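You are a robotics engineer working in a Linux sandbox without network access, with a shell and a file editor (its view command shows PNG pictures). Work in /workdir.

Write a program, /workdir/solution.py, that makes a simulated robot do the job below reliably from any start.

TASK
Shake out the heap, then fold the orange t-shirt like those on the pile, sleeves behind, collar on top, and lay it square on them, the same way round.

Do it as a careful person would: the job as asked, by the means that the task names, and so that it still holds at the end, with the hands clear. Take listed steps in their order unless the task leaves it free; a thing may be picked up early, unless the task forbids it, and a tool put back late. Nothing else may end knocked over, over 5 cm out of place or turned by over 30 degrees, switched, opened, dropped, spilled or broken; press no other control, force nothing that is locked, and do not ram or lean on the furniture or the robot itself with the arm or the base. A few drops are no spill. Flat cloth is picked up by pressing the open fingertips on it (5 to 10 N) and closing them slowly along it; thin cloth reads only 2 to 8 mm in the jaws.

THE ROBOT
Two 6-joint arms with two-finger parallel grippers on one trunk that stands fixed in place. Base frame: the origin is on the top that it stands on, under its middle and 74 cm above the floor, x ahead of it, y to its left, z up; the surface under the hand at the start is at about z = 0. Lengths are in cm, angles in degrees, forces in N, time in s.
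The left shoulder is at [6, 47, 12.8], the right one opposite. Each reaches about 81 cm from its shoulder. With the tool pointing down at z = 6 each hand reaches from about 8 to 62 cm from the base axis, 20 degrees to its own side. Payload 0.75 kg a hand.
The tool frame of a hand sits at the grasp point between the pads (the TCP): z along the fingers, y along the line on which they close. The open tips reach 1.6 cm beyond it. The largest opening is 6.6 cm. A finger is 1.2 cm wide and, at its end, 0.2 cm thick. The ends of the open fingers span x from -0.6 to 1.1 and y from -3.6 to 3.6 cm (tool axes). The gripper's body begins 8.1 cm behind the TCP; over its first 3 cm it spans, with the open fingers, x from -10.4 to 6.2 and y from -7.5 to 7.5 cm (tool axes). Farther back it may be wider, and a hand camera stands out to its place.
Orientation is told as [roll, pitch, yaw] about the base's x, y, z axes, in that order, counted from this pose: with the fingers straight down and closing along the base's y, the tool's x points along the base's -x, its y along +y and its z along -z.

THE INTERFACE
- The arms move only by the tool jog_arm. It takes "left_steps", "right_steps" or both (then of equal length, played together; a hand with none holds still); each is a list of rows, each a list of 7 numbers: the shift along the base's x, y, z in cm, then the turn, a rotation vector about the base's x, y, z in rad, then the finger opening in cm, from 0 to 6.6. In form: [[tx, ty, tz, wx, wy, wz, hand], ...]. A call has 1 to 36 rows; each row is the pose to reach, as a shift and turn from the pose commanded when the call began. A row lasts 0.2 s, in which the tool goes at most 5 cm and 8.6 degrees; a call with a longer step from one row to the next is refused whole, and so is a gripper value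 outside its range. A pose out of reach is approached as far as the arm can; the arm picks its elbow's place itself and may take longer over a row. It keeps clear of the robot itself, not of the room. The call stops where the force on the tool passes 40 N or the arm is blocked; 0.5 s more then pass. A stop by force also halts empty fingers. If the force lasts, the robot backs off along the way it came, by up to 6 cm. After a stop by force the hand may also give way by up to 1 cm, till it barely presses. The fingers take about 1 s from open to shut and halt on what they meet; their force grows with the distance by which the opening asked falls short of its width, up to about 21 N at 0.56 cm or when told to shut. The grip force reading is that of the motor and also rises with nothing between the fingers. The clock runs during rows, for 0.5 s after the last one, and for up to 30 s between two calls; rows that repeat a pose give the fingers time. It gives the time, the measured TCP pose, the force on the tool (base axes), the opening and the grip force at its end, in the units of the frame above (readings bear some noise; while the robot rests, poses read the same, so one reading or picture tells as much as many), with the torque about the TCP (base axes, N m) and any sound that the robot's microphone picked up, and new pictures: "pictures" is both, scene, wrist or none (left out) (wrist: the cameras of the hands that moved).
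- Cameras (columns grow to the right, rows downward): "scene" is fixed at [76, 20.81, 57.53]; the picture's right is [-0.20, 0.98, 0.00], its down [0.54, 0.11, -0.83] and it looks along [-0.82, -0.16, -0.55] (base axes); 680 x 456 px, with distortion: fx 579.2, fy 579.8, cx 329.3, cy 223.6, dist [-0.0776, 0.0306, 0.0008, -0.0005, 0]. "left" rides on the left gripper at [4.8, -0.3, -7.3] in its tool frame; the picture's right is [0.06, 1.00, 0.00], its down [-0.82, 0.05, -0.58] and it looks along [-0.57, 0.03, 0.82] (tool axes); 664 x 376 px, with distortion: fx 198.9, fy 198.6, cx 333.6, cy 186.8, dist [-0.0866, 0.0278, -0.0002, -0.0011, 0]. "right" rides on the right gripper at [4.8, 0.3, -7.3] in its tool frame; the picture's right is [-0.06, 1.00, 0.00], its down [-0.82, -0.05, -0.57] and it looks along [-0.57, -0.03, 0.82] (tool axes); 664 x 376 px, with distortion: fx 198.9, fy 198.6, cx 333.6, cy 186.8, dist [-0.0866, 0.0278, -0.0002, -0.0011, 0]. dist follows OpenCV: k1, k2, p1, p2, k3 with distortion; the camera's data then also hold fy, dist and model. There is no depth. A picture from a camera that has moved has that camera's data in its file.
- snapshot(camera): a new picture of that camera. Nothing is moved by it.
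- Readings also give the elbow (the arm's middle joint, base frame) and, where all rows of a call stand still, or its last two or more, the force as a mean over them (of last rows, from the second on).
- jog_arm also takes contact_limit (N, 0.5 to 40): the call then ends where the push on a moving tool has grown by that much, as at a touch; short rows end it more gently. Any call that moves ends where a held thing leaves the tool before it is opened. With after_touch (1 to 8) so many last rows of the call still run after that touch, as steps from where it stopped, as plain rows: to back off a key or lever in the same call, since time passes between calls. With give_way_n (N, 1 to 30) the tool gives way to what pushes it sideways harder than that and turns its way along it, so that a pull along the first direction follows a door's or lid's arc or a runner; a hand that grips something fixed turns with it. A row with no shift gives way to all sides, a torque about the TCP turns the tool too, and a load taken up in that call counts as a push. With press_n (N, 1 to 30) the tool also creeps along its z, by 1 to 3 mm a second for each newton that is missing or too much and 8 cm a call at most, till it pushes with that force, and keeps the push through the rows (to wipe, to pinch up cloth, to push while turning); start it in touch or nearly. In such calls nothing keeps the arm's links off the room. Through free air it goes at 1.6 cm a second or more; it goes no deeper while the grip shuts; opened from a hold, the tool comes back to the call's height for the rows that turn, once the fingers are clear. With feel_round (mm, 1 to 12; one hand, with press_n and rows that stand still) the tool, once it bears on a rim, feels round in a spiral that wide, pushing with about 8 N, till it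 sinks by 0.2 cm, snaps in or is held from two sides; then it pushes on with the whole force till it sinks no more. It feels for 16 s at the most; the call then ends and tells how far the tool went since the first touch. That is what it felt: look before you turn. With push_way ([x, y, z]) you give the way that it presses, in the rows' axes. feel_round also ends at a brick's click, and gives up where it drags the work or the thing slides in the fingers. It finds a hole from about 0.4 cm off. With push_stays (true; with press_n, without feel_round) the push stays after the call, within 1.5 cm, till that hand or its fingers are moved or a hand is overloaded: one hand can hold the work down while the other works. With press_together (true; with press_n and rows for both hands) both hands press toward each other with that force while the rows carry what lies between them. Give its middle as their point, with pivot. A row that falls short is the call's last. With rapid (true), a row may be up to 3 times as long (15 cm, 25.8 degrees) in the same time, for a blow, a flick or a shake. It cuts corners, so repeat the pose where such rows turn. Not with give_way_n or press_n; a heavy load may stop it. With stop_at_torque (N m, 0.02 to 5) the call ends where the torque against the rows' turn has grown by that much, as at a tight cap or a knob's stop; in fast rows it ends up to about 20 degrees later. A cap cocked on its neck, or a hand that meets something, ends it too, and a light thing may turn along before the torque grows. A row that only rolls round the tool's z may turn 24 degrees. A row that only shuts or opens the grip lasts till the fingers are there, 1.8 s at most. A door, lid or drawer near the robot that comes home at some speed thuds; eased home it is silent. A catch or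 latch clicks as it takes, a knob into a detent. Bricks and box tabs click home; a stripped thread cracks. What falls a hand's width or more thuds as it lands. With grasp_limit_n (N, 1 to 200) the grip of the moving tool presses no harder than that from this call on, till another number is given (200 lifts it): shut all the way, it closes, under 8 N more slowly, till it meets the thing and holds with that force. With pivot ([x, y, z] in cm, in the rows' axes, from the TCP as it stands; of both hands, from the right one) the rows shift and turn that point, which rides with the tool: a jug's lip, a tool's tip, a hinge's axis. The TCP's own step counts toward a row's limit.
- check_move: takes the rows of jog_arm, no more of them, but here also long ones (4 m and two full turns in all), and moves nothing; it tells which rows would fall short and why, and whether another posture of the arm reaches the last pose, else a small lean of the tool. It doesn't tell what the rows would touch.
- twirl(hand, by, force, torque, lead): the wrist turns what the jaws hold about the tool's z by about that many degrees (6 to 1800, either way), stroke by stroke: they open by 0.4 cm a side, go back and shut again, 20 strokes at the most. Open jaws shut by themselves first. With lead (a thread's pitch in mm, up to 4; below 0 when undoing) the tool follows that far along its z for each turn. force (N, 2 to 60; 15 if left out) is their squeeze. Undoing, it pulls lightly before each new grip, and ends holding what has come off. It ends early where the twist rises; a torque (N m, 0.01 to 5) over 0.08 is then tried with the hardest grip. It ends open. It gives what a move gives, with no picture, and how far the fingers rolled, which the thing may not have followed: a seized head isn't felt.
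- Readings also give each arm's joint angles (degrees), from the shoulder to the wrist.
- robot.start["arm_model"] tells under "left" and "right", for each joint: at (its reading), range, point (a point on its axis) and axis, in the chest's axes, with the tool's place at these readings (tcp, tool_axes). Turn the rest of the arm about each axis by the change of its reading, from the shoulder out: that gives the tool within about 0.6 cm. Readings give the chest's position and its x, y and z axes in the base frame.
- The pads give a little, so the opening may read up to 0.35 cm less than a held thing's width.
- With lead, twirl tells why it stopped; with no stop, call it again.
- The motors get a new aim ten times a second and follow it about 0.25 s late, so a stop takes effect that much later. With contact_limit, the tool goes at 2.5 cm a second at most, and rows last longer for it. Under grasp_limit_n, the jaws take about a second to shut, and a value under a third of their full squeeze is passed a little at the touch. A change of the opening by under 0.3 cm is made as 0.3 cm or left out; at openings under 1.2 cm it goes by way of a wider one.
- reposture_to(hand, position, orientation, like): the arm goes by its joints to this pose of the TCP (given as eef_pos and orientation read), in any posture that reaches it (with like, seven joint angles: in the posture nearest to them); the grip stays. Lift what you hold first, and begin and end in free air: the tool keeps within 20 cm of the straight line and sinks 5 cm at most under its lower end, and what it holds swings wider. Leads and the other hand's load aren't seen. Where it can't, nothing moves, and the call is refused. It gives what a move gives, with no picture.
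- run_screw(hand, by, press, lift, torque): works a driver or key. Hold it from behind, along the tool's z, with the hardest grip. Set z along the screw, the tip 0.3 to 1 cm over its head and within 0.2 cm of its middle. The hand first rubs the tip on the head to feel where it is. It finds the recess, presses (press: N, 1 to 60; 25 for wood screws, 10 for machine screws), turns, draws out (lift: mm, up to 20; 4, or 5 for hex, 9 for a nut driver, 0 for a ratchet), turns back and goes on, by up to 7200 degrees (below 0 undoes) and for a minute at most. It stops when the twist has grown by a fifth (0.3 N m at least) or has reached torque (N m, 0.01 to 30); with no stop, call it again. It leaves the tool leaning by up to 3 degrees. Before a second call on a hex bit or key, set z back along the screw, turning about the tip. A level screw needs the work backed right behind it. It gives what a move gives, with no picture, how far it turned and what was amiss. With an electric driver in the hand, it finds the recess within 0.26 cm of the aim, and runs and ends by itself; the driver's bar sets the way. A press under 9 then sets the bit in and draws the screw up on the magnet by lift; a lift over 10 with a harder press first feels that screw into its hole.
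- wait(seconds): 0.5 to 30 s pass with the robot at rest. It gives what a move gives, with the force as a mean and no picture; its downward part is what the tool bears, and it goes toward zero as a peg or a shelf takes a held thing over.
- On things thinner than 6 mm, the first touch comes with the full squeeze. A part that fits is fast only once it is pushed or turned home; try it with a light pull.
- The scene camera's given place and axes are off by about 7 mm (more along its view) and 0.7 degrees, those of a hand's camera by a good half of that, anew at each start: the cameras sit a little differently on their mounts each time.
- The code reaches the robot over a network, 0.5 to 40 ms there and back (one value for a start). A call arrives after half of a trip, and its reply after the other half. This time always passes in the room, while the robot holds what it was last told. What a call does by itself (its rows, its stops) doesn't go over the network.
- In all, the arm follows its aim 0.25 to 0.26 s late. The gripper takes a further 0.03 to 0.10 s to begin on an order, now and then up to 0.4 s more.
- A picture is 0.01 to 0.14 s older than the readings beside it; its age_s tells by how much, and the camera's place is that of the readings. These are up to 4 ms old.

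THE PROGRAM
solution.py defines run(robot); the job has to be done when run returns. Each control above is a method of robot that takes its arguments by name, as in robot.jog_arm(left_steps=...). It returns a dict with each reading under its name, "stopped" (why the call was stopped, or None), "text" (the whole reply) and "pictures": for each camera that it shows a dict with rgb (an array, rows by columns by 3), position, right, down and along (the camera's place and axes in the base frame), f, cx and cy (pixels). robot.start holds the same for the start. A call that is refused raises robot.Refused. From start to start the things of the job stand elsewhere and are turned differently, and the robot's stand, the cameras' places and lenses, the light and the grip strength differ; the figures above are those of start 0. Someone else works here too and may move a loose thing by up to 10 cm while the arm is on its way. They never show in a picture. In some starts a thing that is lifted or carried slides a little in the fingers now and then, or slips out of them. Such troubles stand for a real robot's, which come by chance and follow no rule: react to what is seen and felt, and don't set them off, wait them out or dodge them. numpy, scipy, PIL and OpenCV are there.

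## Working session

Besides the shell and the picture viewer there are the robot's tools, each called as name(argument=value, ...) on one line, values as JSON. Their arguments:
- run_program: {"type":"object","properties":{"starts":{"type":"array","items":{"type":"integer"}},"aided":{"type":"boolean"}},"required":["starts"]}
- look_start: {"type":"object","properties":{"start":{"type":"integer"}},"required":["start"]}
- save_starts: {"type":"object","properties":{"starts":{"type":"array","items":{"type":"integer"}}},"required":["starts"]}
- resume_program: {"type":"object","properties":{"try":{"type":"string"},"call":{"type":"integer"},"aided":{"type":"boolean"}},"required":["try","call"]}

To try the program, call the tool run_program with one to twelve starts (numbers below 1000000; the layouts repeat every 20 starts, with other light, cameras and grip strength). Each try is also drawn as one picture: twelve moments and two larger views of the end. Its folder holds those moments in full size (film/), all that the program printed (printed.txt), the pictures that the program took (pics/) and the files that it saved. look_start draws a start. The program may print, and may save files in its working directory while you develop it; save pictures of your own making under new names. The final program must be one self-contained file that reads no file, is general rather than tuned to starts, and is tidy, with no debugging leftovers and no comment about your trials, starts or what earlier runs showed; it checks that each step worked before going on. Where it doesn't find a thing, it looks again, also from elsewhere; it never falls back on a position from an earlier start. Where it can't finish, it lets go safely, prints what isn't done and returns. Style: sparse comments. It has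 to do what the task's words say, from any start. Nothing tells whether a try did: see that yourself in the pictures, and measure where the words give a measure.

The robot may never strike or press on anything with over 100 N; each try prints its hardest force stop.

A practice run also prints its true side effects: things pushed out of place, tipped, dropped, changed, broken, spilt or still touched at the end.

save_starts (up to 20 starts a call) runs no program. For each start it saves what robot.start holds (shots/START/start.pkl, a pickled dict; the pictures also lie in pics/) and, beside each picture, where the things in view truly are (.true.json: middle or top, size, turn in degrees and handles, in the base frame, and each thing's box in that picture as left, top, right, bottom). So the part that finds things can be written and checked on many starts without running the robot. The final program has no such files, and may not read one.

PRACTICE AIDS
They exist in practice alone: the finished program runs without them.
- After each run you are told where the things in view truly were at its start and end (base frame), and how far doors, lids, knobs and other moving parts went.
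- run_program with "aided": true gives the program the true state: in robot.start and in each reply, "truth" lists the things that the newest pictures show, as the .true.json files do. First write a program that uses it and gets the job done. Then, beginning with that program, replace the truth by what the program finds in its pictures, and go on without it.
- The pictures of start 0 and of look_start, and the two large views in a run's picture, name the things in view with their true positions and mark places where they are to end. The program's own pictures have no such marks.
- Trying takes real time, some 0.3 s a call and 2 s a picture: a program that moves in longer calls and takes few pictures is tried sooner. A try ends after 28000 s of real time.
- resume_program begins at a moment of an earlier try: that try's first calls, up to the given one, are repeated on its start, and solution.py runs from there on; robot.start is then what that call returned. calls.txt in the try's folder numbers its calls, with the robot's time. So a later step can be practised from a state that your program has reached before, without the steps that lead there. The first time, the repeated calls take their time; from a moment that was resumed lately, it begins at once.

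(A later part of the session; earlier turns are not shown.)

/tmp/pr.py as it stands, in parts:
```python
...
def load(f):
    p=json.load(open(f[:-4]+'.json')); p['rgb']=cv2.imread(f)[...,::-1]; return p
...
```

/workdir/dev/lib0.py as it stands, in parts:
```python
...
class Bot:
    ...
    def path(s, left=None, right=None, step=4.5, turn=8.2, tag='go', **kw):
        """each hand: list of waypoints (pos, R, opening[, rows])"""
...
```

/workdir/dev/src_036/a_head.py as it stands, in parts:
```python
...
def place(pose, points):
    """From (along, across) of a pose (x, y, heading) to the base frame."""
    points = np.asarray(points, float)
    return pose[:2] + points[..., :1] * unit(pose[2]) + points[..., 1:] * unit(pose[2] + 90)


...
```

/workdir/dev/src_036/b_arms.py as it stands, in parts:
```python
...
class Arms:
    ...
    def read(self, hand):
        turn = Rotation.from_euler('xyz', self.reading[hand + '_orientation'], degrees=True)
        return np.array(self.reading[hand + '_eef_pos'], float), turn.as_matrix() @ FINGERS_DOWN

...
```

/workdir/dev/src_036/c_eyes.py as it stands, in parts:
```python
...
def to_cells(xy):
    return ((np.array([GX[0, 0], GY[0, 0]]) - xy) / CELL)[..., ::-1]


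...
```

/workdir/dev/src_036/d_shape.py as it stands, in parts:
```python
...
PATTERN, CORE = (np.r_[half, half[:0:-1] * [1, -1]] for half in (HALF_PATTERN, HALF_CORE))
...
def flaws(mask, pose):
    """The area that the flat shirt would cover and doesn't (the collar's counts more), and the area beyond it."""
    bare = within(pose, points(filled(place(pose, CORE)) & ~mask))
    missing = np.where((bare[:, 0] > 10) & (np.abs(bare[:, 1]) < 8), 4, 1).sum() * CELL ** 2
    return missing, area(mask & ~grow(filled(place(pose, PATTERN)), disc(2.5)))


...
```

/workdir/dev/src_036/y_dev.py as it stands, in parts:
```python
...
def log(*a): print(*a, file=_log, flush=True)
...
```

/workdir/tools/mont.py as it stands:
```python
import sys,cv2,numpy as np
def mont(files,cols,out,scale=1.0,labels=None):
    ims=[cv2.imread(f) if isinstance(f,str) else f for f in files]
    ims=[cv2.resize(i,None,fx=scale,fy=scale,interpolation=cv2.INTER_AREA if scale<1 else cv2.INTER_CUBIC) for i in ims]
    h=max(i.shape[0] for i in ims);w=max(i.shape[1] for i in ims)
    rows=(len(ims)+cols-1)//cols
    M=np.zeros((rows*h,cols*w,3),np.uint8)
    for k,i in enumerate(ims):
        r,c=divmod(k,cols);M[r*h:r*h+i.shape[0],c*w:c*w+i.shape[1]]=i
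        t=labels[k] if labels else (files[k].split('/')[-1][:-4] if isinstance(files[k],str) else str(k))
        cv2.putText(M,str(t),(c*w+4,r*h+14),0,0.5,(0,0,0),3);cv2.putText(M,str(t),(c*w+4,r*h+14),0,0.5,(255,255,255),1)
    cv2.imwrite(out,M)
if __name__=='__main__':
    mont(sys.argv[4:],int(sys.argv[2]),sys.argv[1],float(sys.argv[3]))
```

run_program(starts=[2,4,6,7,8,9,12,13,0,3,16,1], aided=true)

```text
start 2: the program ran to its end; ended at 385 s after 132 calls; force stops 0; side effects: none; picture: runs/036_start2/film.png
truly, at the start (base frame, cm): orange t-shirt middle [29.5, -2.0, 3.2], its own corners (two of the hem, then the upper outer ends) [[22.5, -2.2, 0.2], [28.6, -2.1, 0.2], [32.5, -11.6, 0.1], [23.8, 6.0, 0.5]], the middle of its top edge [37.9, -1.8, 0.3], 19% lying open; folded orange t-shirt middle [35.4, 35.0, 3.1], turned -110.0 degrees; folded orange t-shirt middle [34.8, 34.6, 1.0], turned -113.0 degrees; nozzle cap middle [30.2, -38.8, 1.0], turned -90.0 degrees; trailer nozzle middle [35.0, -38.8, 1.7], turned -90.0 degrees; trailer lid middle [40.8, -38.8, 1.3], turned -90.0 degrees; slip trailer bottle middle [48.5, -38.8, 4.2], turned -90.0 degrees; shirt basket middle [64.1, 34.2, 3.0], turned -88.0 degrees
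truly, at the end (base frame, cm): orange t-shirt middle [33.8, 35.1, 6.0], its own corners (two of the hem, then the upper outer ends) [[43.1, 32.7, 5.4], [39.1, 28.2, 5.5], [36.4, 35.3, 6.9], [39.7, 36.3, 8.3]], the middle of its top edge [44.9, 31.2, 5.2], 26% lying open; folded orange t-shirt middle [35.2, 34.7, 3.1], turned -108.0 degrees; nozzle cap middle [30.2, -38.8, 1.0], turned -90.0 degrees; folded orange t-shirt middle [35.1, 34.4, 1.0], turned -108.0 degrees; trailer nozzle middle [35.0, -38.8, 1.7], turned -90.0 degrees; trailer lid middle [40.8, -38.8, 1.3], turned -90.0 degrees; slip trailer bottle middle [48.5, -38.8, 4.2], turned -90.0 degrees; purple towel middle [40.5, -55.8, 2.4], its own corners [[32.3, -57.4, 0.7], [42.9, -48.2, 0.8], [54.0, -58.1, 0.7], [34.3, -66.0, 1.0]], 30% lying open; teal tray middle [42.0, -56.5, 2.0], turned 0.0 degrees

start 4: the program ran to its end; ended at 934 s after 321 calls; force stops 10, the hardest at 59 N; side effects: club pile was pushed out of place; picture: runs/036_start4/film.png
truly, at the start (base frame, cm): orange t-shirt middle [24.2, 0.8, 3.2], its own corners (two of the hem, then the upper outer ends) [[23.3, -2.5, 0.1], [22.0, 3.3, 0.2], [22.1, 12.8, 0.1], [29.4, -3.8, 0.1]], the middle of its top edge [23.2, 2.5, 5.5], 19% lying open; folded orange t-shirt middle [29.6, 30.7, 3.1], turned -87.0 degrees; folded orange t-shirt middle [29.7, 30.0, 1.0], turned -90.0 degrees; trailer nozzle middle [30.0, -33.8, 1.7], turned -90.0 degrees; trailer lid middle [35.8, -33.8, 1.3], turned -90.0 degrees; slip trailer bottle middle [43.5, -33.8, 4.2], turned -90.0 degrees; nozzle cap middle [25.2, -33.8, 1.0], turned -90.0 degrees; shirt basket middle [58.7, 41.5, 3.0], turned -89.0 degrees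; purple towel middle [35.4, -50.8, 2.4], its own corners [[27.3, -52.5, 0.7], [37.9, -43.2, 0.8], [49.0, -53.1, 0.7], [29.3, -61.0, 1.0]], 30% lying open
truly, at the end (base frame, cm): orange t-shirt middle [24.2, 26.1, 5.6], its own corners (two of the hem, then the upper outer ends) [[22.9, 33.4, 4.8], [30.0, 28.4, 5.3], [32.1, 30.8, 4.3], [22.6, 29.2, 5.1]], the middle of its top edge [28.0, 38.9, 4.3], 29% lying open; trailer nozzle middle [30.0, -33.8, 1.7], turned -90.0 degrees; nozzle cap middle [25.2, -33.8, 1.0], turned -90.0 degrees; trailer lid middle [35.8, -33.8, 1.3], turned -90.0 degrees; folded orange t-shirt middle [27.4, 27.0, 3.1], turned -24.0 degrees; purple towel middle [35.4, -50.8, 2.4], its own corners [[27.3, -52.5, 0.7], [37.9, -43.2, 0.8], [49.0, -53.1, 0.7], [29.3, -61.0, 1.0]], 30% lying open; slip trailer bottle middle [43.5, -33.8, 4.2], turned -90.0 degrees; folded orange t-shirt middle [26.8, 26.0, 1.0], turned -27.0 degrees; teal tray middle [37.0, -51.5, 2.0], turned 0.0 degrees; shirt basket middle [60.5, 36.0, 3.0], turned -83.0 degrees
Not done: the shirt is not folded and laid square on the pile (the shirt does not lie square on the pile).
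Not done: the pile is not back in its place (stopped in row 2 (left hand): the force on the tool passed its limit at 40 N (the readings are from after the stop); the commanded pose is now the measured one).

start 6: the program ran to its end; ended at 538 s after 194 calls; force stops 0; side effects: none; picture: runs/036_start6/film.png
truly, at the start (base frame, cm): orange t-shirt middle [28.5, 2.0, 3.2], its own corners (two of the hem, then the upper outer ends) [[35.5, 2.2, 0.2], [29.4, 2.1, 0.2], [25.5, 11.6, 0.1], [34.2, -6.1, 0.5]], the middle of its top edge [20.1, 1.8, 0.3], 19% lying open; folded orange t-shirt middle [31.6, 38.4, 3.1], turned -85.0 degrees; trailer nozzle middle [35.0, -33.8, 1.7], turned -90.0 degrees; nozzle cap middle [30.2, -33.8, 1.0], turned -90.0 degrees; folded orange t-shirt middle [31.8, 37.8, 1.0], turned -88.0 degrees; trailer lid middle [40.8, -33.8, 1.3], turned -90.0 degrees; slip trailer bottle middle [48.5, -33.8, 4.2], turned -90.0 degrees
truly, at the end (base frame, cm): orange t-shirt middle [36.2, -2.2, 0.5], its own corners (two of the hem, then the upper outer ends) [[56.4, 15.2, 1.0], [56.7, -14.9, 0.4], [28.0, -13.6, 0.3], [25.9, 14.9, 0.1]], the middle of its top edge [17.4, -4.4, 0.2], 86% lying open; folded orange t-shirt middle [31.6, 38.4, 3.1], turned -85.0 degrees; nozzle cap middle [30.2, -33.8, 1.0], turned -90.0 degrees; folded orange t-shirt middle [31.8, 37.8, 1.0], turned -88.0 degrees; trailer nozzle middle [35.0, -33.8, 1.7], turned -90.0 degrees; trailer lid middle [40.8, -33.8, 1.3], turned -90.0 degrees; purple towel middle [40.4, -50.8, 2.4], its own corners [[32.3, -52.5, 0.7], [42.9, -43.2, 0.8], [54.0, -53.1, 0.7], [34.3, -61.0, 1.0]], 30% lying open; slip trailer bottle middle [48.5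, -33.8, 4.2], turned -90.0 degrees; teal tray middle [42.0, -51.5, 2.0], turned 0.0 degrees
Not done: the shirt is not folded and laid square on the pile (the shirt could not be spread out flat).

start 7: the program ran to its end; ended at 503 s after 178 calls; force stops 0; side effects: club pile is still touched; club shirt is still touched; picture: runs/036_start7/film.png
truly, at the start (base frame, cm): orange t-shirt middle [23.8, -0.8, 3.2], its own corners (two of the hem, then the upper outer ends) [[24.7, 2.5, 0.1], [26.0, -3.3, 0.2], [25.9, -12.8, 0.1], [18.6, 3.8, 0.1]], the middle of its top edge [24.8, -2.5, 5.5], 19% lying open; slip trailer bottle middle [43.5, -38.8, 4.2], turned -90.0 degrees; purple towel middle [35.5, -55.8, 2.4], its own corners [[27.3, -57.4, 0.7], [37.9, -48.2, 0.8], [49.0, -58.1, 0.7], [29.3, -66.0, 1.0]], 30% lying open; trailer lid middle [35.8, -38.8, 1.3], turned -90.0 degrees; teal tray middle [37.0, -56.5, 2.0], turned 0.0 degrees; trailer nozzle middle [30.0, -38.8, 1.7], turned -90.0 degrees; nozzle cap middle [25.2, -38.8, 1.0], turned -90.0 degrees; folded orange t-shirt middle [26.7, 33.8, 3.1], turned -73.0 degrees; folded orange t-shirt middle [27.0, 33.4, 1.0], turned -75.0 degrees; shirt basket middle [59.6, 34.0, 3.0], turned -94.0 degrees; clay pat middle [81.0, -47.5, 13.4], turned -79.0 degrees; clay pat middle [81.0, -40.0, 13.4], turned -79.0 degrees; clay pat middle [81.0, -55.0, 13.4], turned -81.0 degrees
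truly, at the end (base frame, cm): orange t-shirt middle [23.3, 33.6, 5.8], its own corners (two of the hem, then the upper outer ends) [[30.5, 39.4, 4.6], [30.3, 33.0, 5.6], [25.7, 34.6, 7.3], [28.2, 35.5, 6.0]], the middle of its top edge [34.0, 37.5, 4.3], 27% lying open; folded orange t-shirt middle [25.8, 32.6, 3.1], turned -80.0 degrees; trailer nozzle middle [30.0, -38.8, 1.7], turned -90.0 degrees; nozzle cap middle [25.2, -38.8, 1.0], turned -90.0 degrees; folded orange t-shirt middle [26.2, 33.5, 1.0], turned -80.0 degrees; trailer lid middle [35.8, -38.8, 1.3], turned -90.0 degrees; slip trailer bottle middle [43.5, -38.8, 4.2], turned -90.0 degrees; purple towel middle [35.5, -55.8, 2.4], its own corners [[27.3, -57.4, 0.7], [37.9, -48.2, 0.8], [49.0, -58.1, 0.7], [29.3, -66.0, 1.0]], 30% lying open; teal tray middle [37.0, -56.5, 2.0], turned 0.0 degrees; shirt basket middle [59.6, 34.0, 3.0], turned -94.0 degrees

start 8: the program ran to its end; ended at 1031 s after 382 calls; force stops 1, the hardest at 40 N; side effects: club pile was pushed out of place; picture: runs/036_start8/film.png
truly, at the start (base frame, cm): orange t-shirt middle [28.5, -3.0, 3.2], its own corners (two of the hem, then the upper outer ends) [[35.5, -2.8, 0.2], [29.4, -2.9, 0.2], [25.5, 6.6, 0.1], [34.2, -11.1, 0.5]], the middle of its top edge [20.1, -3.2, 0.3], 19% lying open; folded orange t-shirt middle [32.2, 26.0, 3.1], turned -71.0 degrees; folded orange t-shirt middle [32.5, 25.5, 1.0], turned -74.0 degrees; nozzle cap middle [30.2, -38.8, 1.0], turned -90.0 degrees; trailer nozzle middle [35.0, -38.8, 1.7], turned -90.0 degrees; trailer lid middle [40.8, -38.8, 1.3], turned -90.0 degrees; slip trailer bottle middle [48.5, -38.8, 4.2], turned -90.0 degrees
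truly, at the end (base frame, cm): orange t-shirt middle [34.3, 24.1, 5.6], its own corners (two of the hem, then the upper outer ends) [[39.0, 15.5, 4.5], [27.3, 20.3, 4.3], [24.6, 22.2, 4.8], [34.3, 21.2, 5.7]], the middle of its top edge [30.9, 13.9, 1.0], 28% lying open; nozzle cap middle [30.2, -38.8, 1.0], turned -90.0 degrees; trailer nozzle middle [35.0, -38.8, 1.7], turned -90.0 degrees; folded orange t-shirt middle [34.9, 25.2, 3.1], turned 159.0 degrees; purple towel middle [40.4, -55.8, 2.4], its own corners [[32.3, -57.5, 0.7], [42.9, -48.2, 0.8], [54.0, -58.1, 0.7], [34.3, -66.0, 1.0]], 30% lying open; trailer lid middle [40.8, -38.8, 1.3], turned -90.0 degrees; folded orange t-shirt middle [33.4, 24.9, 1.0], turned 164.0 degrees; teal tray middle [42.0, -56.5, 2.0], turned 0.0 degrees; shirt basket middle [63.9, 36.1, 3.0], turned -94.0 degrees; slip trailer bottle middle [48.5, -38.8, 4.2], turned -90.0 degrees
Not done: the shirt is not folded and laid square on the pile (the shirt does not lie square on the pile).
Not done: the pile is not back in its place (the pile could not be slid into place).

start 9: the program ran to its end; ended at 621 s after 220 calls; force stops 0; side effects: none; picture: runs/036_start9/film.png
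truly, at the start (base frame, cm): orange t-shirt middle [18.5, -3.0, 3.2], its own corners (two of the hem, then the upper outer ends) [[25.5, -2.8, 0.2], [19.4, -2.9, 0.2], [15.5, 6.6, 0.1], [24.2, -11.0, 0.5]], the middle of its top edge [10.1, -3.2, 0.3], 19% lying open; slip trailer bottle middle [38.5, -38.8, 4.2], turned -90.0 degrees; purple towel middle [30.5, -55.8, 2.4], its own corners [[22.3, -57.4, 0.7], [32.9, -48.2, 0.8], [44.0, -58.1, 0.7], [24.3, -66.0, 1.0]], 30% lying open; trailer lid middle [30.8, -38.8, 1.3], turned -90.0 degrees; teal tray middle [32.0, -56.5, 2.0], turned 0.0 degrees; trailer nozzle middle [25.0, -38.8, 1.7], turned -90.0 degrees; folded orange t-shirt middle [25.5, 26.5, 3.1], turned -78.0 degrees; folded orange t-shirt middle [25.7, 26.3, 1.0], turned -80.0 degrees; nozzle cap middle [20.2, -38.8, 1.0], turned -90.0 degrees; shirt basket middle [54.0, 32.7, 3.0], turned -95.0 degrees; clay pat middle [76.0, -47.5, 13.4], turned -79.0 degrees; clay pat middle [76.0, -40.0, 13.4], turned -79.0 degrees; clay pat middle [76.0, -55.0, 13.4], turned -81.0 degrees; round sponge middle [77.0, -66.0, 13.4]
truly, at the end (base frame, cm): orange t-shirt middle [39.8, -11.0, 1.2], its own corners (two of the hem, then the upper outer ends) [[58.9, -7.7, 1.2], [52.9, -17.2, 1.2], [30.0, -16.1, 1.2], [30.5, -5.7, 1.8]], the middle of its top edge [20.7, -10.3, 0.2], 48% lying open; folded orange t-shirt middle [23.3, 27.2, 3.1], turned -74.0 degrees; purple towel middle [30.5, -55.8, 2.4], its own corners [[22.3, -57.4, 0.7], [32.9, -48.2, 0.8], [44.0, -58.1, 0.7], [24.3, -66.0, 1.0]], 30% lying open; slip trailer bottle middle [38.5, -38.8, 4.2], turned -90.0 degrees; trailer lid middle [30.8, -38.8, 1.3], turned -90.0 degrees; trailer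 nozzle middle [25.0, -38.8, 1.7], turned -90.0 degrees; folded orange t-shirt middle [28.0, 28.5, 1.0], turned -76.0 degrees; teal tray middle [32.0, -56.5, 2.0], turned 0.0 degrees; nozzle cap middle [20.2, -38.8, 1.0], turned -90.0 degrees; shirt basket middle [54.0, 32.7, 3.0], turned -95.0 degrees
Not done: the shirt is not folded and laid square on the pile (the shirt is out of reach).

start 12: the program ran to its end; ended at 546 s after 195 calls; force stops 0; side effects: none; picture: runs/036_start12/film.png
truly, at the start (base frame, cm): orange t-shirt middle [29.5, -2.0, 3.2], its own corners (two of the hem, then the upper outer ends) [[22.5, -2.2, 0.2], [28.6, -2.1, 0.2], [32.5, -11.6, 0.1], [23.8, 6.0, 0.5]], the middle of its top edge [37.9, -1.8, 0.3], 19% lying open; folded orange t-shirt middle [31.8, 26.6, 3.1], turned -68.0 degrees; folded orange t-shirt middle [32.1, 25.8, 1.0], turned -71.0 degrees; nozzle cap middle [30.2, -38.8, 1.0], turned -90.0 degrees; trailer nozzle middle [35.0, -38.8, 1.7], turned -90.0 degrees; trailer lid middle [40.8, -38.8, 1.3], turned -90.0 degrees; slip trailer bottle middle [48.5, -38.8, 4.2], turned -90.0 degrees
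truly, at the end (base frame, cm): orange t-shirt middle [36.3, -10.1, 0.5], its own corners (two of the hem, then the upper outer ends) [[58.7, 5.7, 0.2], [57.8, -25.0, 0.2], [29.1, -25.7, 0.1], [25.0, 6.6, 0.7]], the middle of its top edge [16.7, -9.9, 0.2], 90% lying open; folded orange t-shirt middle [31.8, 26.6, 3.1], turned -68.0 degrees; folded orange t-shirt middle [32.1, 25.8, 1.0], turned -71.0 degrees; nozzle cap middle [30.2, -38.8, 1.0], turned -90.0 degrees; trailer nozzle middle [35.0, -38.8, 1.7], turned -90.0 degrees; purple towel middle [40.4, -55.8, 2.4], its own corners [[32.3, -57.5, 0.7], [42.9, -48.2, 0.8], [54.0, -58.1, 0.7], [34.3, -66.0, 1.0]], 30% lying open; trailer lid middle [40.8, -38.8, 1.3], turned -90.0 degrees; teal tray middle [42.0, -56.5, 2.0], turned 0.0 degrees; slip trailer bottle middle [48.5, -38.8, 4.2], turned -90.0 degrees
Not done: the shirt is not folded and laid square on the pile (the shirt could not be spread out flat).

start 13: the program ran to its end; ended at 548 s after 178 calls; force stops 0; side effects: none; picture: runs/036_start13/film.png
truly, at the start (base frame, cm): orange t-shirt middle [29.2, 5.8, 3.2], its own corners (two of the hem, then the upper outer ends) [[28.3, 2.5, 0.1], [27.0, 8.3, 0.2], [27.1, 17.8, 0.1], [34.4, 1.2, 0.1]], the middle of its top edge [28.2, 7.5, 5.5], 19% lying open; trailer nozzle middle [35.0, -28.8, 1.7], turned -90.0 degrees; nozzle cap middle [30.2, -28.8, 1.0], turned -90.0 degrees; trailer lid middle [40.8, -28.8, 1.3], turned -90.0 degrees; slip trailer bottle middle [48.5, -28.8, 4.2], turned -90.0 degrees; folded orange t-shirt middle [32.5, 44.8, 3.1], turned -107.0 degrees; folded orange t-shirt middle [32.1, 44.1, 1.0], turned -110.0 degrees
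truly, at the end (base frame, cm): orange t-shirt middle [24.7, 3.9, 1.0], its own corners (two of the hem, then the upper outer ends) [[39.5, -13.1, 0.4], [20.1, -17.9, 0.2], [27.5, 12.9, 0.3], [33.2, 20.3, 1.0]], the middle of its top edge [10.8, 17.7, 0.2], 63% lying open; folded orange t-shirt middle [32.5, 44.8, 3.1], turned -107.0 degrees; folded orange t-shirt middle [32.1, 44.1, 1.0], turned -110.0 degrees; nozzle cap middle [30.2, -28.8, 1.0], turned -90.0 degrees; trailer nozzle middle [35.0, -28.8, 1.7], turned -90.0 degrees; purple towel middle [40.4, -45.8, 2.4], its own corners [[32.3, -47.5, 0.7], [42.9, -38.2, 0.8], [54.0, -48.1, 0.7], [34.3, -56.0, 1.0]], 30% lying open; trailer lid middle [40.8, -28.8, 1.3], turned -90.0 degrees; teal tray middle [42.0, -46.5, 2.0], turned 0.0 degrees; slip trailer bottle middle [48.5, -28.8, 4.2], turned -90.0 degrees
Not done: the shirt is not folded and laid square on the pile (the shirt could not be spread out flat).

start 0: the program ran to its end; ended at 383 s after 139 calls; force stops 0; side effects: none; picture: runs/036_start0/film.png
truly, at the start (base frame, cm): orange t-shirt middle [29.5, 8.0, 3.2], its own corners (two of the hem, then the upper outer ends) [[22.5, 7.8, 0.2], [28.6, 7.9, 0.2], [32.5, -1.6, 0.1], [23.8, 16.0, 0.5]], the middle of its top edge [37.9, 8.2, 0.3], 19% lying open; folded orange t-shirt middle [34.8, 32.9, 3.1], turned -85.0 degrees; trailer nozzle middle [35.0, -28.8, 1.7], turned -90.0 degrees; folded orange t-shirt middle [35.0, 32.3, 1.0], turned -88.0 degrees; nozzle cap middle [30.2, -28.8, 1.0], turned -90.0 degrees; trailer lid middle [40.8, -28.8, 1.3], turned -90.0 degrees; slip trailer bottle middle [48.5, -28.8, 4.2], turned -90.0 degrees
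truly, at the end (base frame, cm): orange t-shirt middle [32.3, 33.3, 5.7], its own corners (two of the hem, then the upper outer ends) [[42.1, 37.2, 4.5], [40.6, 27.0, 4.5], [33.0, 32.1, 5.4], [32.5, 37.9, 6.0]], the middle of its top edge [43.8, 33.9, 4.3], 27% lying open; folded orange t-shirt middle [33.0, 32.9, 3.1], turned -100.0 degrees; folded orange t-shirt middle [33.5, 31.9, 1.0], turned -101.0 degrees; nozzle cap middle [30.2, -28.8, 1.0], turned -90.0 degrees; trailer nozzle middle [35.0, -28.8, 1.7], turned -90.0 degrees; purple towel middle [40.4, -45.8, 2.4], its own corners [[32.3, -47.5, 0.7], [42.9, -38.2, 0.8], [54.0, -48.1, 0.7], [34.3, -56.0, 1.0]], 30% lying open; trailer lid middle [40.8, -28.8, 1.3], turned -90.0 degrees; teal tray middle [42.0, -46.5, 2.0], turned 0.0 degrees; slip trailer bottle middle [48.5, -28.8, 4.2], turned -90.0 degrees

start 3: the program ran to its end; ended at 841 s after 380 calls; force stops 1, the hardest at 40 N; side effects: club pile was pushed out of place; picture: runs/036_start3/film.png
truly, at the start (base frame, cm): orange t-shirt middle [28.8, -0.8, 3.2], its own corners (two of the hem, then the upper outer ends) [[29.7, 2.5, 0.1], [31.0, -3.3, 0.2], [30.9, -12.8, 0.1], [23.6, 3.8, 0.1]], the middle of its top edge [29.8, -2.5, 5.5], 19% lying open; folded orange t-shirt middle [32.7, 32.8, 3.1], turned -96.0 degrees; folded orange t-shirt middle [32.5, 31.4, 1.0], turned -99.0 degrees; nozzle cap middle [30.2, -38.8, 1.0], turned -90.0 degrees; trailer nozzle middle [35.0, -38.8, 1.7], turned -90.0 degrees; trailer lid middle [40.8, -38.8, 1.3], turned -90.0 degrees; slip trailer bottle middle [48.5, -38.8, 4.2], turned -90.0 degrees; shirt basket middle [61.6, 35.9, 3.0], turned -87.0 degrees
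truly, at the end (base frame, cm): orange t-shirt middle [23.3, 29.5, 5.5], its own corners (two of the hem, then the upper outer ends) [[31.1, 31.5, 4.6], [24.8, 22.9, 5.7], [27.9, 27.2, 4.3], [32.1, 32.1, 4.3]], the middle of its top edge [30.4, 20.4, 2.1], 30% lying open; nozzle cap middle [30.2, -38.8, 1.0], turned -90.0 degrees; trailer nozzle middle [35.0, -38.8, 1.7], turned -90.0 degrees; trailer lid middle [40.8, -38.8, 1.3], turned -90.0 degrees; folded orange t-shirt middle [22.0, 29.1, 3.1], turned -131.0 degrees; folded orange t-shirt middle [21.2, 28.4, 1.0], turned -134.0 degrees; slip trailer bottle middle [48.5, -38.8, 4.2], turned -90.0 degrees; purple towel middle [40.4, -55.8, 2.4], its own corners [[32.3, -57.5, 0.7], [42.9, -48.2, 0.8], [54.0, -58.1, 0.7], [34.3, -66.0, 1.0]], 30% lying open; teal tray middle [42.0, -56.5, 2.0], turned 0.0 degrees; shirt basket middle [61.6, 35.9, 3.0], turned -87.0 degrees
Not done: the shirt is not folded and laid square on the pile (the shirt does not lie square on the pile).
Not done: the pile is not back in its place (the pile could not be slid into place).

start 16: the program ran to its end; ended at 534 s after 183 calls; force stops 0; side effects: none; picture: runs/036_start16/film.png
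truly, at the start (base frame, cm): orange t-shirt middle [29.5, -2.0, 3.2], its own corners (two of the hem, then the upper outer ends) [[22.5, -2.2, 0.2], [28.6, -2.1, 0.2], [32.5, -11.6, 0.1], [23.8, 6.0, 0.5]], the middle of its top edge [37.9, -1.8, 0.3], 19% lying open; folded orange t-shirt middle [31.9, 29.7, 3.1], turned -75.0 degrees; folded orange t-shirt middle [32.2, 29.5, 1.0], turned -78.0 degrees; nozzle cap middle [30.2, -38.8, 1.0], turned -90.0 degrees; trailer nozzle middle [35.0, -38.8, 1.7], turned -90.0 degrees; trailer lid middle [40.8, -38.8, 1.3], turned -90.0 degrees; slip trailer bottle middle [48.5, -38.8, 4.2], turned -90.0 degrees
truly, at the end (base frame, cm): orange t-shirt middle [31.0, -6.3, 0.6], its own corners (two of the hem, then the upper outer ends) [[49.9, -22.6, 0.2], [51.0, 8.0, 0.2], [21.3, 15.6, 0.3], [19.9, -29.3, 0.9]], the middle of its top edge [31.4, -6.2, 1.3], 73% lying open; folded orange t-shirt middle [31.9, 29.7, 3.1], turned -75.0 degrees; nozzle cap middle [30.2, -38.8, 1.0], turned -90.0 degrees; folded orange t-shirt middle [32.2, 29.5, 1.0], turned -78.0 degrees; trailer nozzle middle [35.0, -38.8, 1.7], turned -90.0 degrees; trailer lid middle [40.8, -38.8, 1.3], turned -90.0 degrees; purple towel middle [40.4, -55.8, 2.4], its own corners [[32.3, -57.5, 0.7], [42.9, -48.2, 0.8], [54.0, -58.1, 0.7], [34.3, -66.0, 1.0]], 30% lying open; slip trailer bottle middle [48.5, -38.8, 4.2], turned -90.0 degrees; teal tray middle [42.0, -56.5, 2.0], turned 0.0 degrees; shirt basket middle [62.7, 35.4, 3.0], turned -81.0 degrees
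Not done: the shirt is not folded and laid square on the pile (the shirt could not be spread out flat).

start 1: the program ran to its end; ended at 344 s after 124 calls; force stops 0; side effects: none; picture: runs/036_start1/film.png
truly, at the start (base frame, cm): orange t-shirt middle [23.5, 7.0, 3.2], its own corners (two of the hem, then the upper outer ends) [[30.5, 7.2, 0.2], [24.4, 7.1, 0.2], [20.5, 16.6, 0.1], [29.2, -1.1, 0.5]], the middle of its top edge [15.1, 6.8, 0.3], 19% lying open; slip trailer bottle middle [43.5, -28.8, 4.2], turned -90.0 degrees; trailer lid middle [35.8, -28.8, 1.3], turned -90.0 degrees; trailer nozzle middle [30.0, -28.8, 1.7], turned -90.0 degrees; nozzle cap middle [25.2, -28.8, 1.0], turned -90.0 degrees; folded orange t-shirt middle [29.5, 39.7, 3.1], turned -104.0 degrees; folded orange t-shirt middle [29.1, 38.7, 1.0], turned -106.0 degrees
truly, at the end (base frame, cm): orange t-shirt middle [26.5, 40.3, 5.8], its own corners (two of the hem, then the upper outer ends) [[36.5, 40.1, 4.9], [32.8, 34.2, 4.9], [28.2, 33.7, 5.9], [29.1, 44.5, 6.5]], the middle of its top edge [38.8, 40.7, 4.3], 25% lying open; folded orange t-shirt middle [29.5, 39.5, 3.1], turned -98.0 degrees; trailer nozzle middle [30.0, -28.8, 1.7], turned -90.0 degrees; nozzle cap middle [25.2, -28.8, 1.0], turned -90.0 degrees; folded orange t-shirt middle [29.4, 38.7, 1.0], turned -99.0 degrees; purple towel middle [35.4, -45.8, 2.4], its own corners [[27.3, -47.5, 0.7], [37.9, -38.2, 0.8], [49.0, -48.1, 0.7], [29.3, -56.0, 1.0]], 30% lying open; trailer lid middle [35.8, -28.8, 1.3], turned -90.0 degrees; slip trailer bottle middle [43.5, -28.8, 4.2], turned -90.0 degrees; teal tray middle [37.0, -46.5, 2.0], turned 0.0 degrees
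truly, parts that move: clay scale tare button slides from 0 (shut) to 2 (open) mm: -0 at the start, -0 to -0 on the way, -0 at the end
```

```bash
cd /workdir; for k in 2 4 6 7 8 9 12 13 0 3 16 1; do echo "== $k: $(grep -E '^(STEP|TROUBLE|LAID|CRASH|FOLD|REFUSED)' runs/036_start$k/log.txt | sed -E "s/STEP [0-9]+ //; s/TROUBLE (Trouble|Slip|Lost)\(.(.{0,38}).*/[\2]/; s/LAID None.*/LAID-none/; s/LAID \(array\(([^)]*)\), np.float64\((.{3}).*/LAID\1\2/; s/FOLD.*/F/" | tr '\n' ' ' | cut -c1-700)"; done; python3 - <<'E'
import cv2,glob,sys
sys.path[:0]=['tools']
from mont import mont
ims=[];n=[]
for k in (2,7,0,1):
    d=f'runs/036_start{k}'
    ims+=[cv2.resize(cv2.imread(d+'/e_raw.png')[:300,132:532],None,fx=1.2,fy=1.2),cv2.imread(d+'/e_side.png')[:360,92:572]]; n+=[str(k)]*2
mont(ims,4,'v/a.png',.8,n)
E
```

```text
== 2: tip far hem F F F F LAID[ 0.5, -0.5]0.5 
== 4: tip far sleeves hem F F F F [the jaws catch no cloth')] tip far sleeves sleeves hem F F F F LAID-none [the shirt does not lie square on the p] [the pile could not be slid into place'] [the pile could not be slid into place'] [stopped in row 2 (left hand): the forc] 
== 6: tip far hem F F F F [the folded shirt could not be turned')] tip far far far sleeves hem [the shirt could not be spread out flat] 
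== 7: tip far sleeves hem hem sleeves hem F F F F LAID[-0.8,  1.8]1.9 
== 8: tip far hem F F F F [the shirt is out of reach')] tip far far far far hem F F F F F F F LAID-none [the shirt does not lie square on the p] [the pile could not be slid into place'] [the pile could not be slid into place'] [the pile could not be slid into place'] 
== 9: tip far sleeves hem F F F F LAID-none [the shirt does not lie square on the p] tip far hem F F F F [the shirt is out of reach')] 
== 12: tip far hem sleeves hem hem F F F F [the shirt is not folded neatly')] tip [a pose is out of reach')] tip far hem [the shirt could not be spread out flat] 
== 13: tip far far sleeves hem hem far far far far tip far far far [the shirt could not be spread out flat] 
== 0: tip far far sleeves hem F F F F LAID[0.3, 0.3]0.7 
== 3: tip far sleeves hem hem sleeves hem hem sleeves hem F F F F LAID-none [the shirt does not lie square on the p] [the pile could not be slid into place'] [the pile could not be slid into place'] [the pile could not be slid into place'] 
== 16: tip far hem hem sleeves hem hem sleeves hem hem sleeves hem hem sleeves [the shirt could not be spread out flat] 
== 1: tip far hem F F F F LAID[0. , 0.2]0.2 
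```

View /workdir/v/a.png

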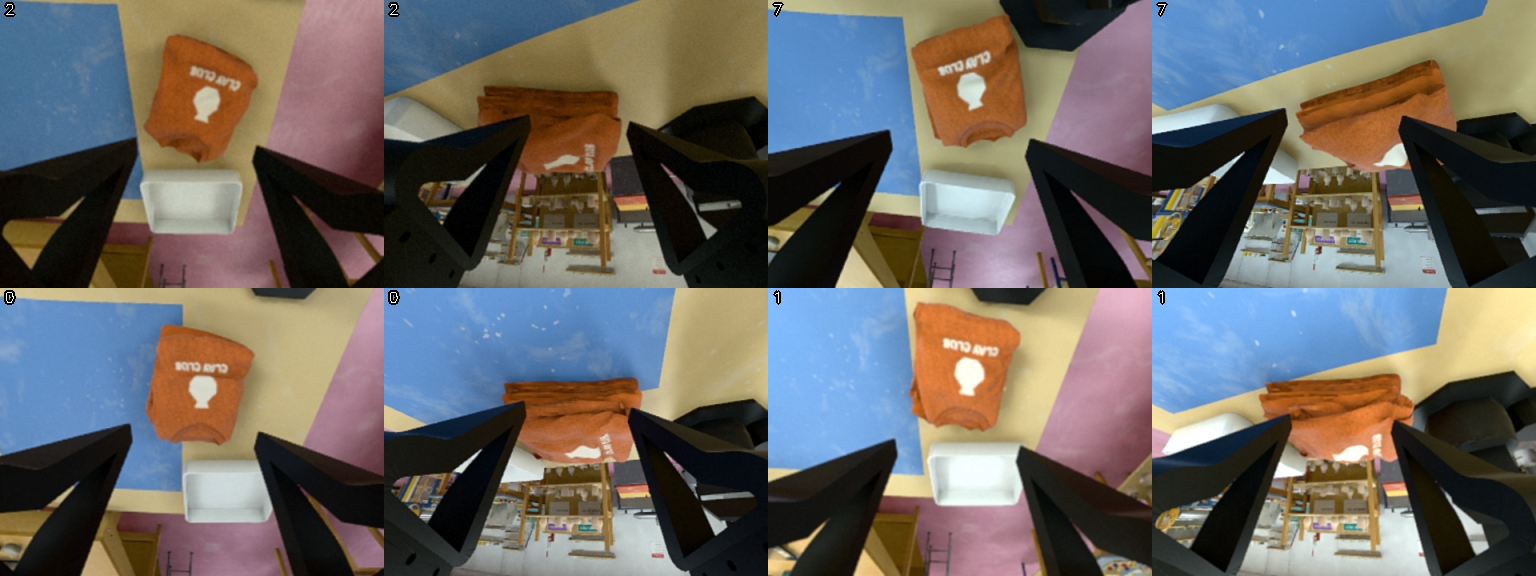

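```bash
cd /workdir; cat > tools/after.py <<'E'
# usage: after.py RUN kind : surveys that follow a step of that kind
exec(open('/workdir/tools/data.py').read())
ims=[];n=[]
for d in sorted(glob.glob('runs/%s_*'%sys.argv[1]),key=lambda s:int(s.split('start')[1])):
    L=[l for l in open(d+'/log.txt') if l.startswith(('STEP','SURVEY','FOLD'))]
    for i,l in enumerate(L[:-1]):
        if l.startswith('STEP') and l.split()[-1]==sys.argv[2] and L[i+1].startswith('SURVEY'):
            s=L[i+1].split(); D=pickle.load(open(f'{d}/{s[1]}.pkl','rb')); im=cv2.imread(f'{d}/{s[1]}.png')
            ok=any(x.startswith('FOLD') for x in L[i+2:i+4]); sm=i+2<len(L) and L[i+2].startswith('SURVEY')
            cv2.polylines(im,[np.round(to_cells(place(D['pose'],CORE))).astype(np.int32)],True,(0,255,0) if ok else (0,0,255))
            y0=int(to_cells(np.array([0,D['lane']]))[0]); ims.append(im[35:320,y0-140:y0+140]); n.append('%s %s a%s f%.0f%s'%(d.split('start')[1],s[1][1:],s[3],flaws(D['mask'],D['pose'])[0],' sm'*sm))
mont(ims,8,'v/a.png',float(sys.argv[3]),n)
E
python3 tools/after.py 036 hem .72
```

```text
(no output)
```

View /workdir/v/a.png

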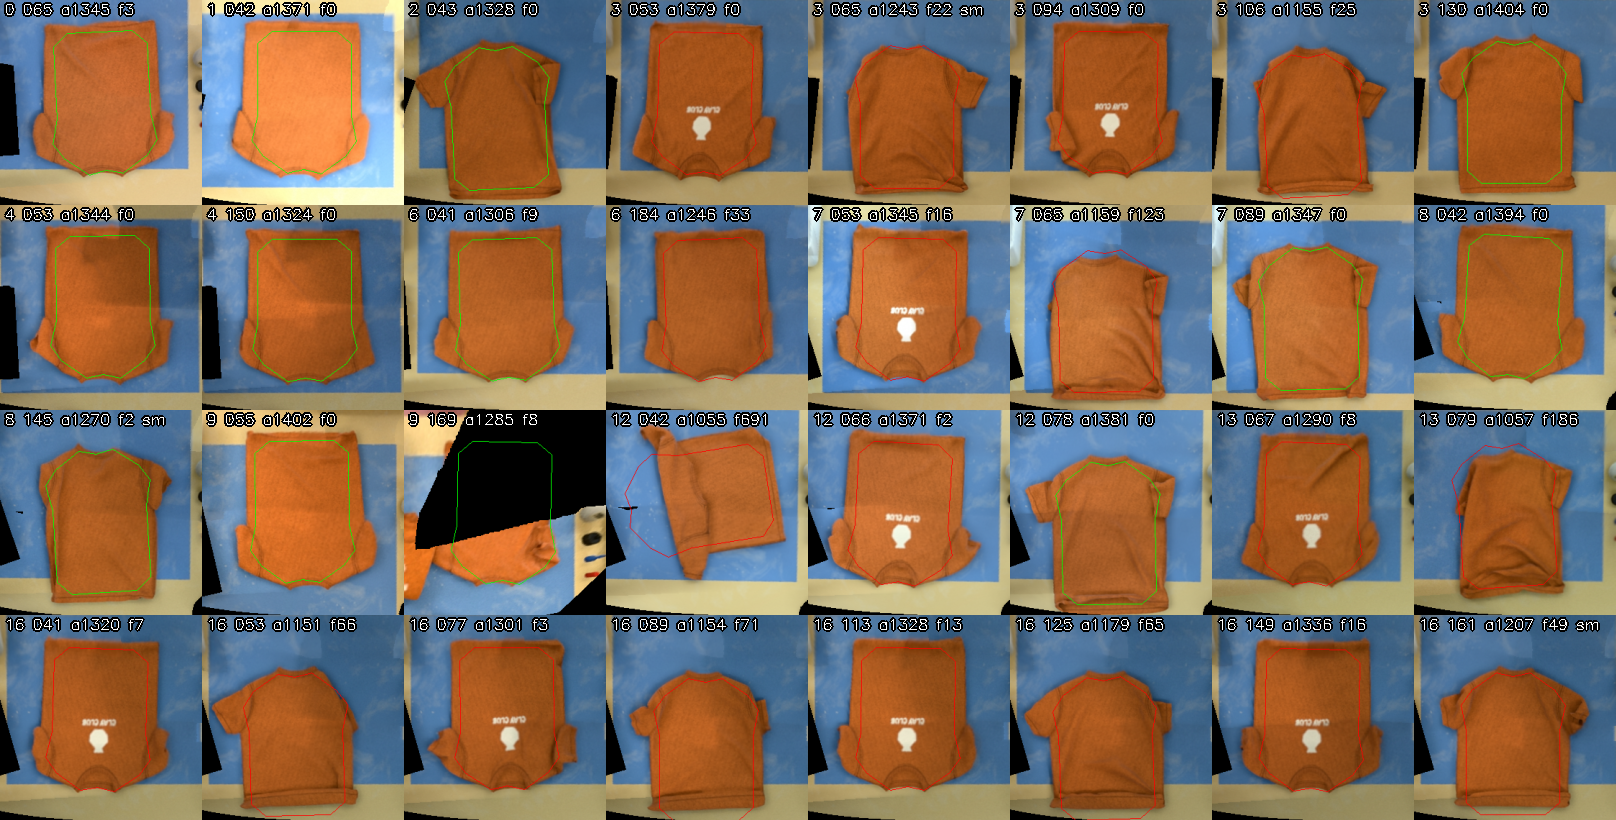

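```bash
cd /workdir && cat > tools/folds.py <<'E'
# usage: folds.py RUN starts scale : per fold attempt: flat, strip, packet, ready packet, laid
exec(open('/workdir/tools/data.py').read())
ims=[];n=[]
for k in sys.argv[2].split(','):
    d='runs/%s_start%s'%(sys.argv[1],k); L=[l.strip() for l in open(d+'/log.txt')]; seq=[]; last=None; lastcall=0; on=False; out=[]
    for l in L:
        m=re.match(r'#(\d+)',l)
        if m: lastcall=int(m.group(1))
        if l.startswith('SURVEY'):
            last=l.split()[1]
            if on: seq.append(last)
        if l.startswith('FOLD'):
            if not on: seq=[last]; on=True; nf=0
            nf=len(seq)
        if l.startswith('LAID') and on: out.append([seq[0]]+seq[nf:nf+2]+[seq[-1] if len(seq)>nf+2 else None,'q%03d'%lastcall]); on=False
        if l.startswith('TROUBLE') and on: out.append(([seq[0]]+seq[nf:nf+2]+[seq[-1] if len(seq)>nf+2 else None]+[None]*3)[:5]); on=False
    for row in out:
        for f in row:
            if not f: ims.append(np.zeros((10,10,3),np.uint8)); n.append(''); continue
            im=cv2.imread(f'{d}/{f}.png')
            if f[0]=='o':
                D=pickle.load(open(f'{d}/{f}.pkl','rb')); y0=int(to_cells(np.array([0,D['lane']]))[0]); c=lambda p: tuple(int(v) for v in np.round(to_cells(np.array(p[:2],float))))
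                for m in D['marks']: cv2.line(im,c(m[1]-2*m[2]),c(m[1]+2*m[2]),(255,255,255) if m[0]=='left' else (255,255,0),2)
                ims.append(im[45:320,y0-125:y0+125]); n.append('%s %s z%s'%(k,f,D['truth'] and D['truth']['top_z']))
            else: ims.append(im[75:350,110:360]); n.append(k+' '+f)
mont(ims,int(os.environ.get('C',10)),'v/a.png',float(sys.argv[3]),n)
E
C=5 python3 tools/folds.py 036 4,6,8,9 1.0; grep -h -A0 -E '^LAID' runs/036_start{4,8,9,3}/log.txt | cut -c1-420
```

```text
LAID None {'name': 'orange t-shirt', 'centre': [30.0, 19.8, 5.7], 'corners': [[43.0, 12.4, 4.3], [40.8, 29.0, 1.9], [21.4, 29.6, 5.7], [21.2, 9.3, 5.6]], 'top_z': 8.2, 'own_corners': [[36.4, 23.3, 4.9], [34.1, 15.0, 5.4], [37.2, 13.9, 4.3], [32.3, 22.3, 5.2]], 'lies_open': 0.29, 'neck': [42.7, 21.0, 3.4]}
--
LAID None {'name': 'orange t-shirt', 'centre': [32.2, 17.2, 5.7], 'corners': [[45.0, 10.3, 4.4], [41.6, 27.4, 2.8], [22.0, 25.5, 6.1], [23.9, 7.8, 4.9]], 'top_z': 8.2, 'own_corners': [[38.4, 24.9, 4.5], [38.7, 12.3, 4.3], [38.2, 9.2, 4.9], [34.8, 18.3, 6.1]], 'lies_open': 0.29, 'neck': [44.1, 18.1, 3.7]}
--
LAID None {'name': 'orange t-shirt', 'centre': [27.9, 18.0, 5.9], 'corners': [[42.0, 14.0, 3.8], [39.6, 26.2, 4.7], [18.1, 24.7, 6.2], [19.7, 10.1, 5.7]], 'top_z': 8.6, 'own_corners': [[35.8, 19.4, 4.6], [36.0, 13.9, 4.8], [29.8, 16.9, 5.7], [30.6, 22.7, 6.4]], 'lies_open': 0.25, 'neck': [40.6, 19.6, 4.3]}
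--
LAID None {'name': 'orange t-shirt', 'centre': [30.6, 16.4, 5.6], 'corners': [[42.7, 24.8, 4.9], [21.3, 26.1, 5.8], [20.1, 8.3, 4.8], [42.1, 5.6, 4.6]], 'top_z': 7.8, 'own_corners': [[35.7, 21.0, 4.9], [35.4, 11.8, 5.3], [36.1, 15.7, 4.3], [35.9, 23.3, 4.5]], 'lies_open': 0.3, 'neck': [43.2, 15.2, 3.6]}
```

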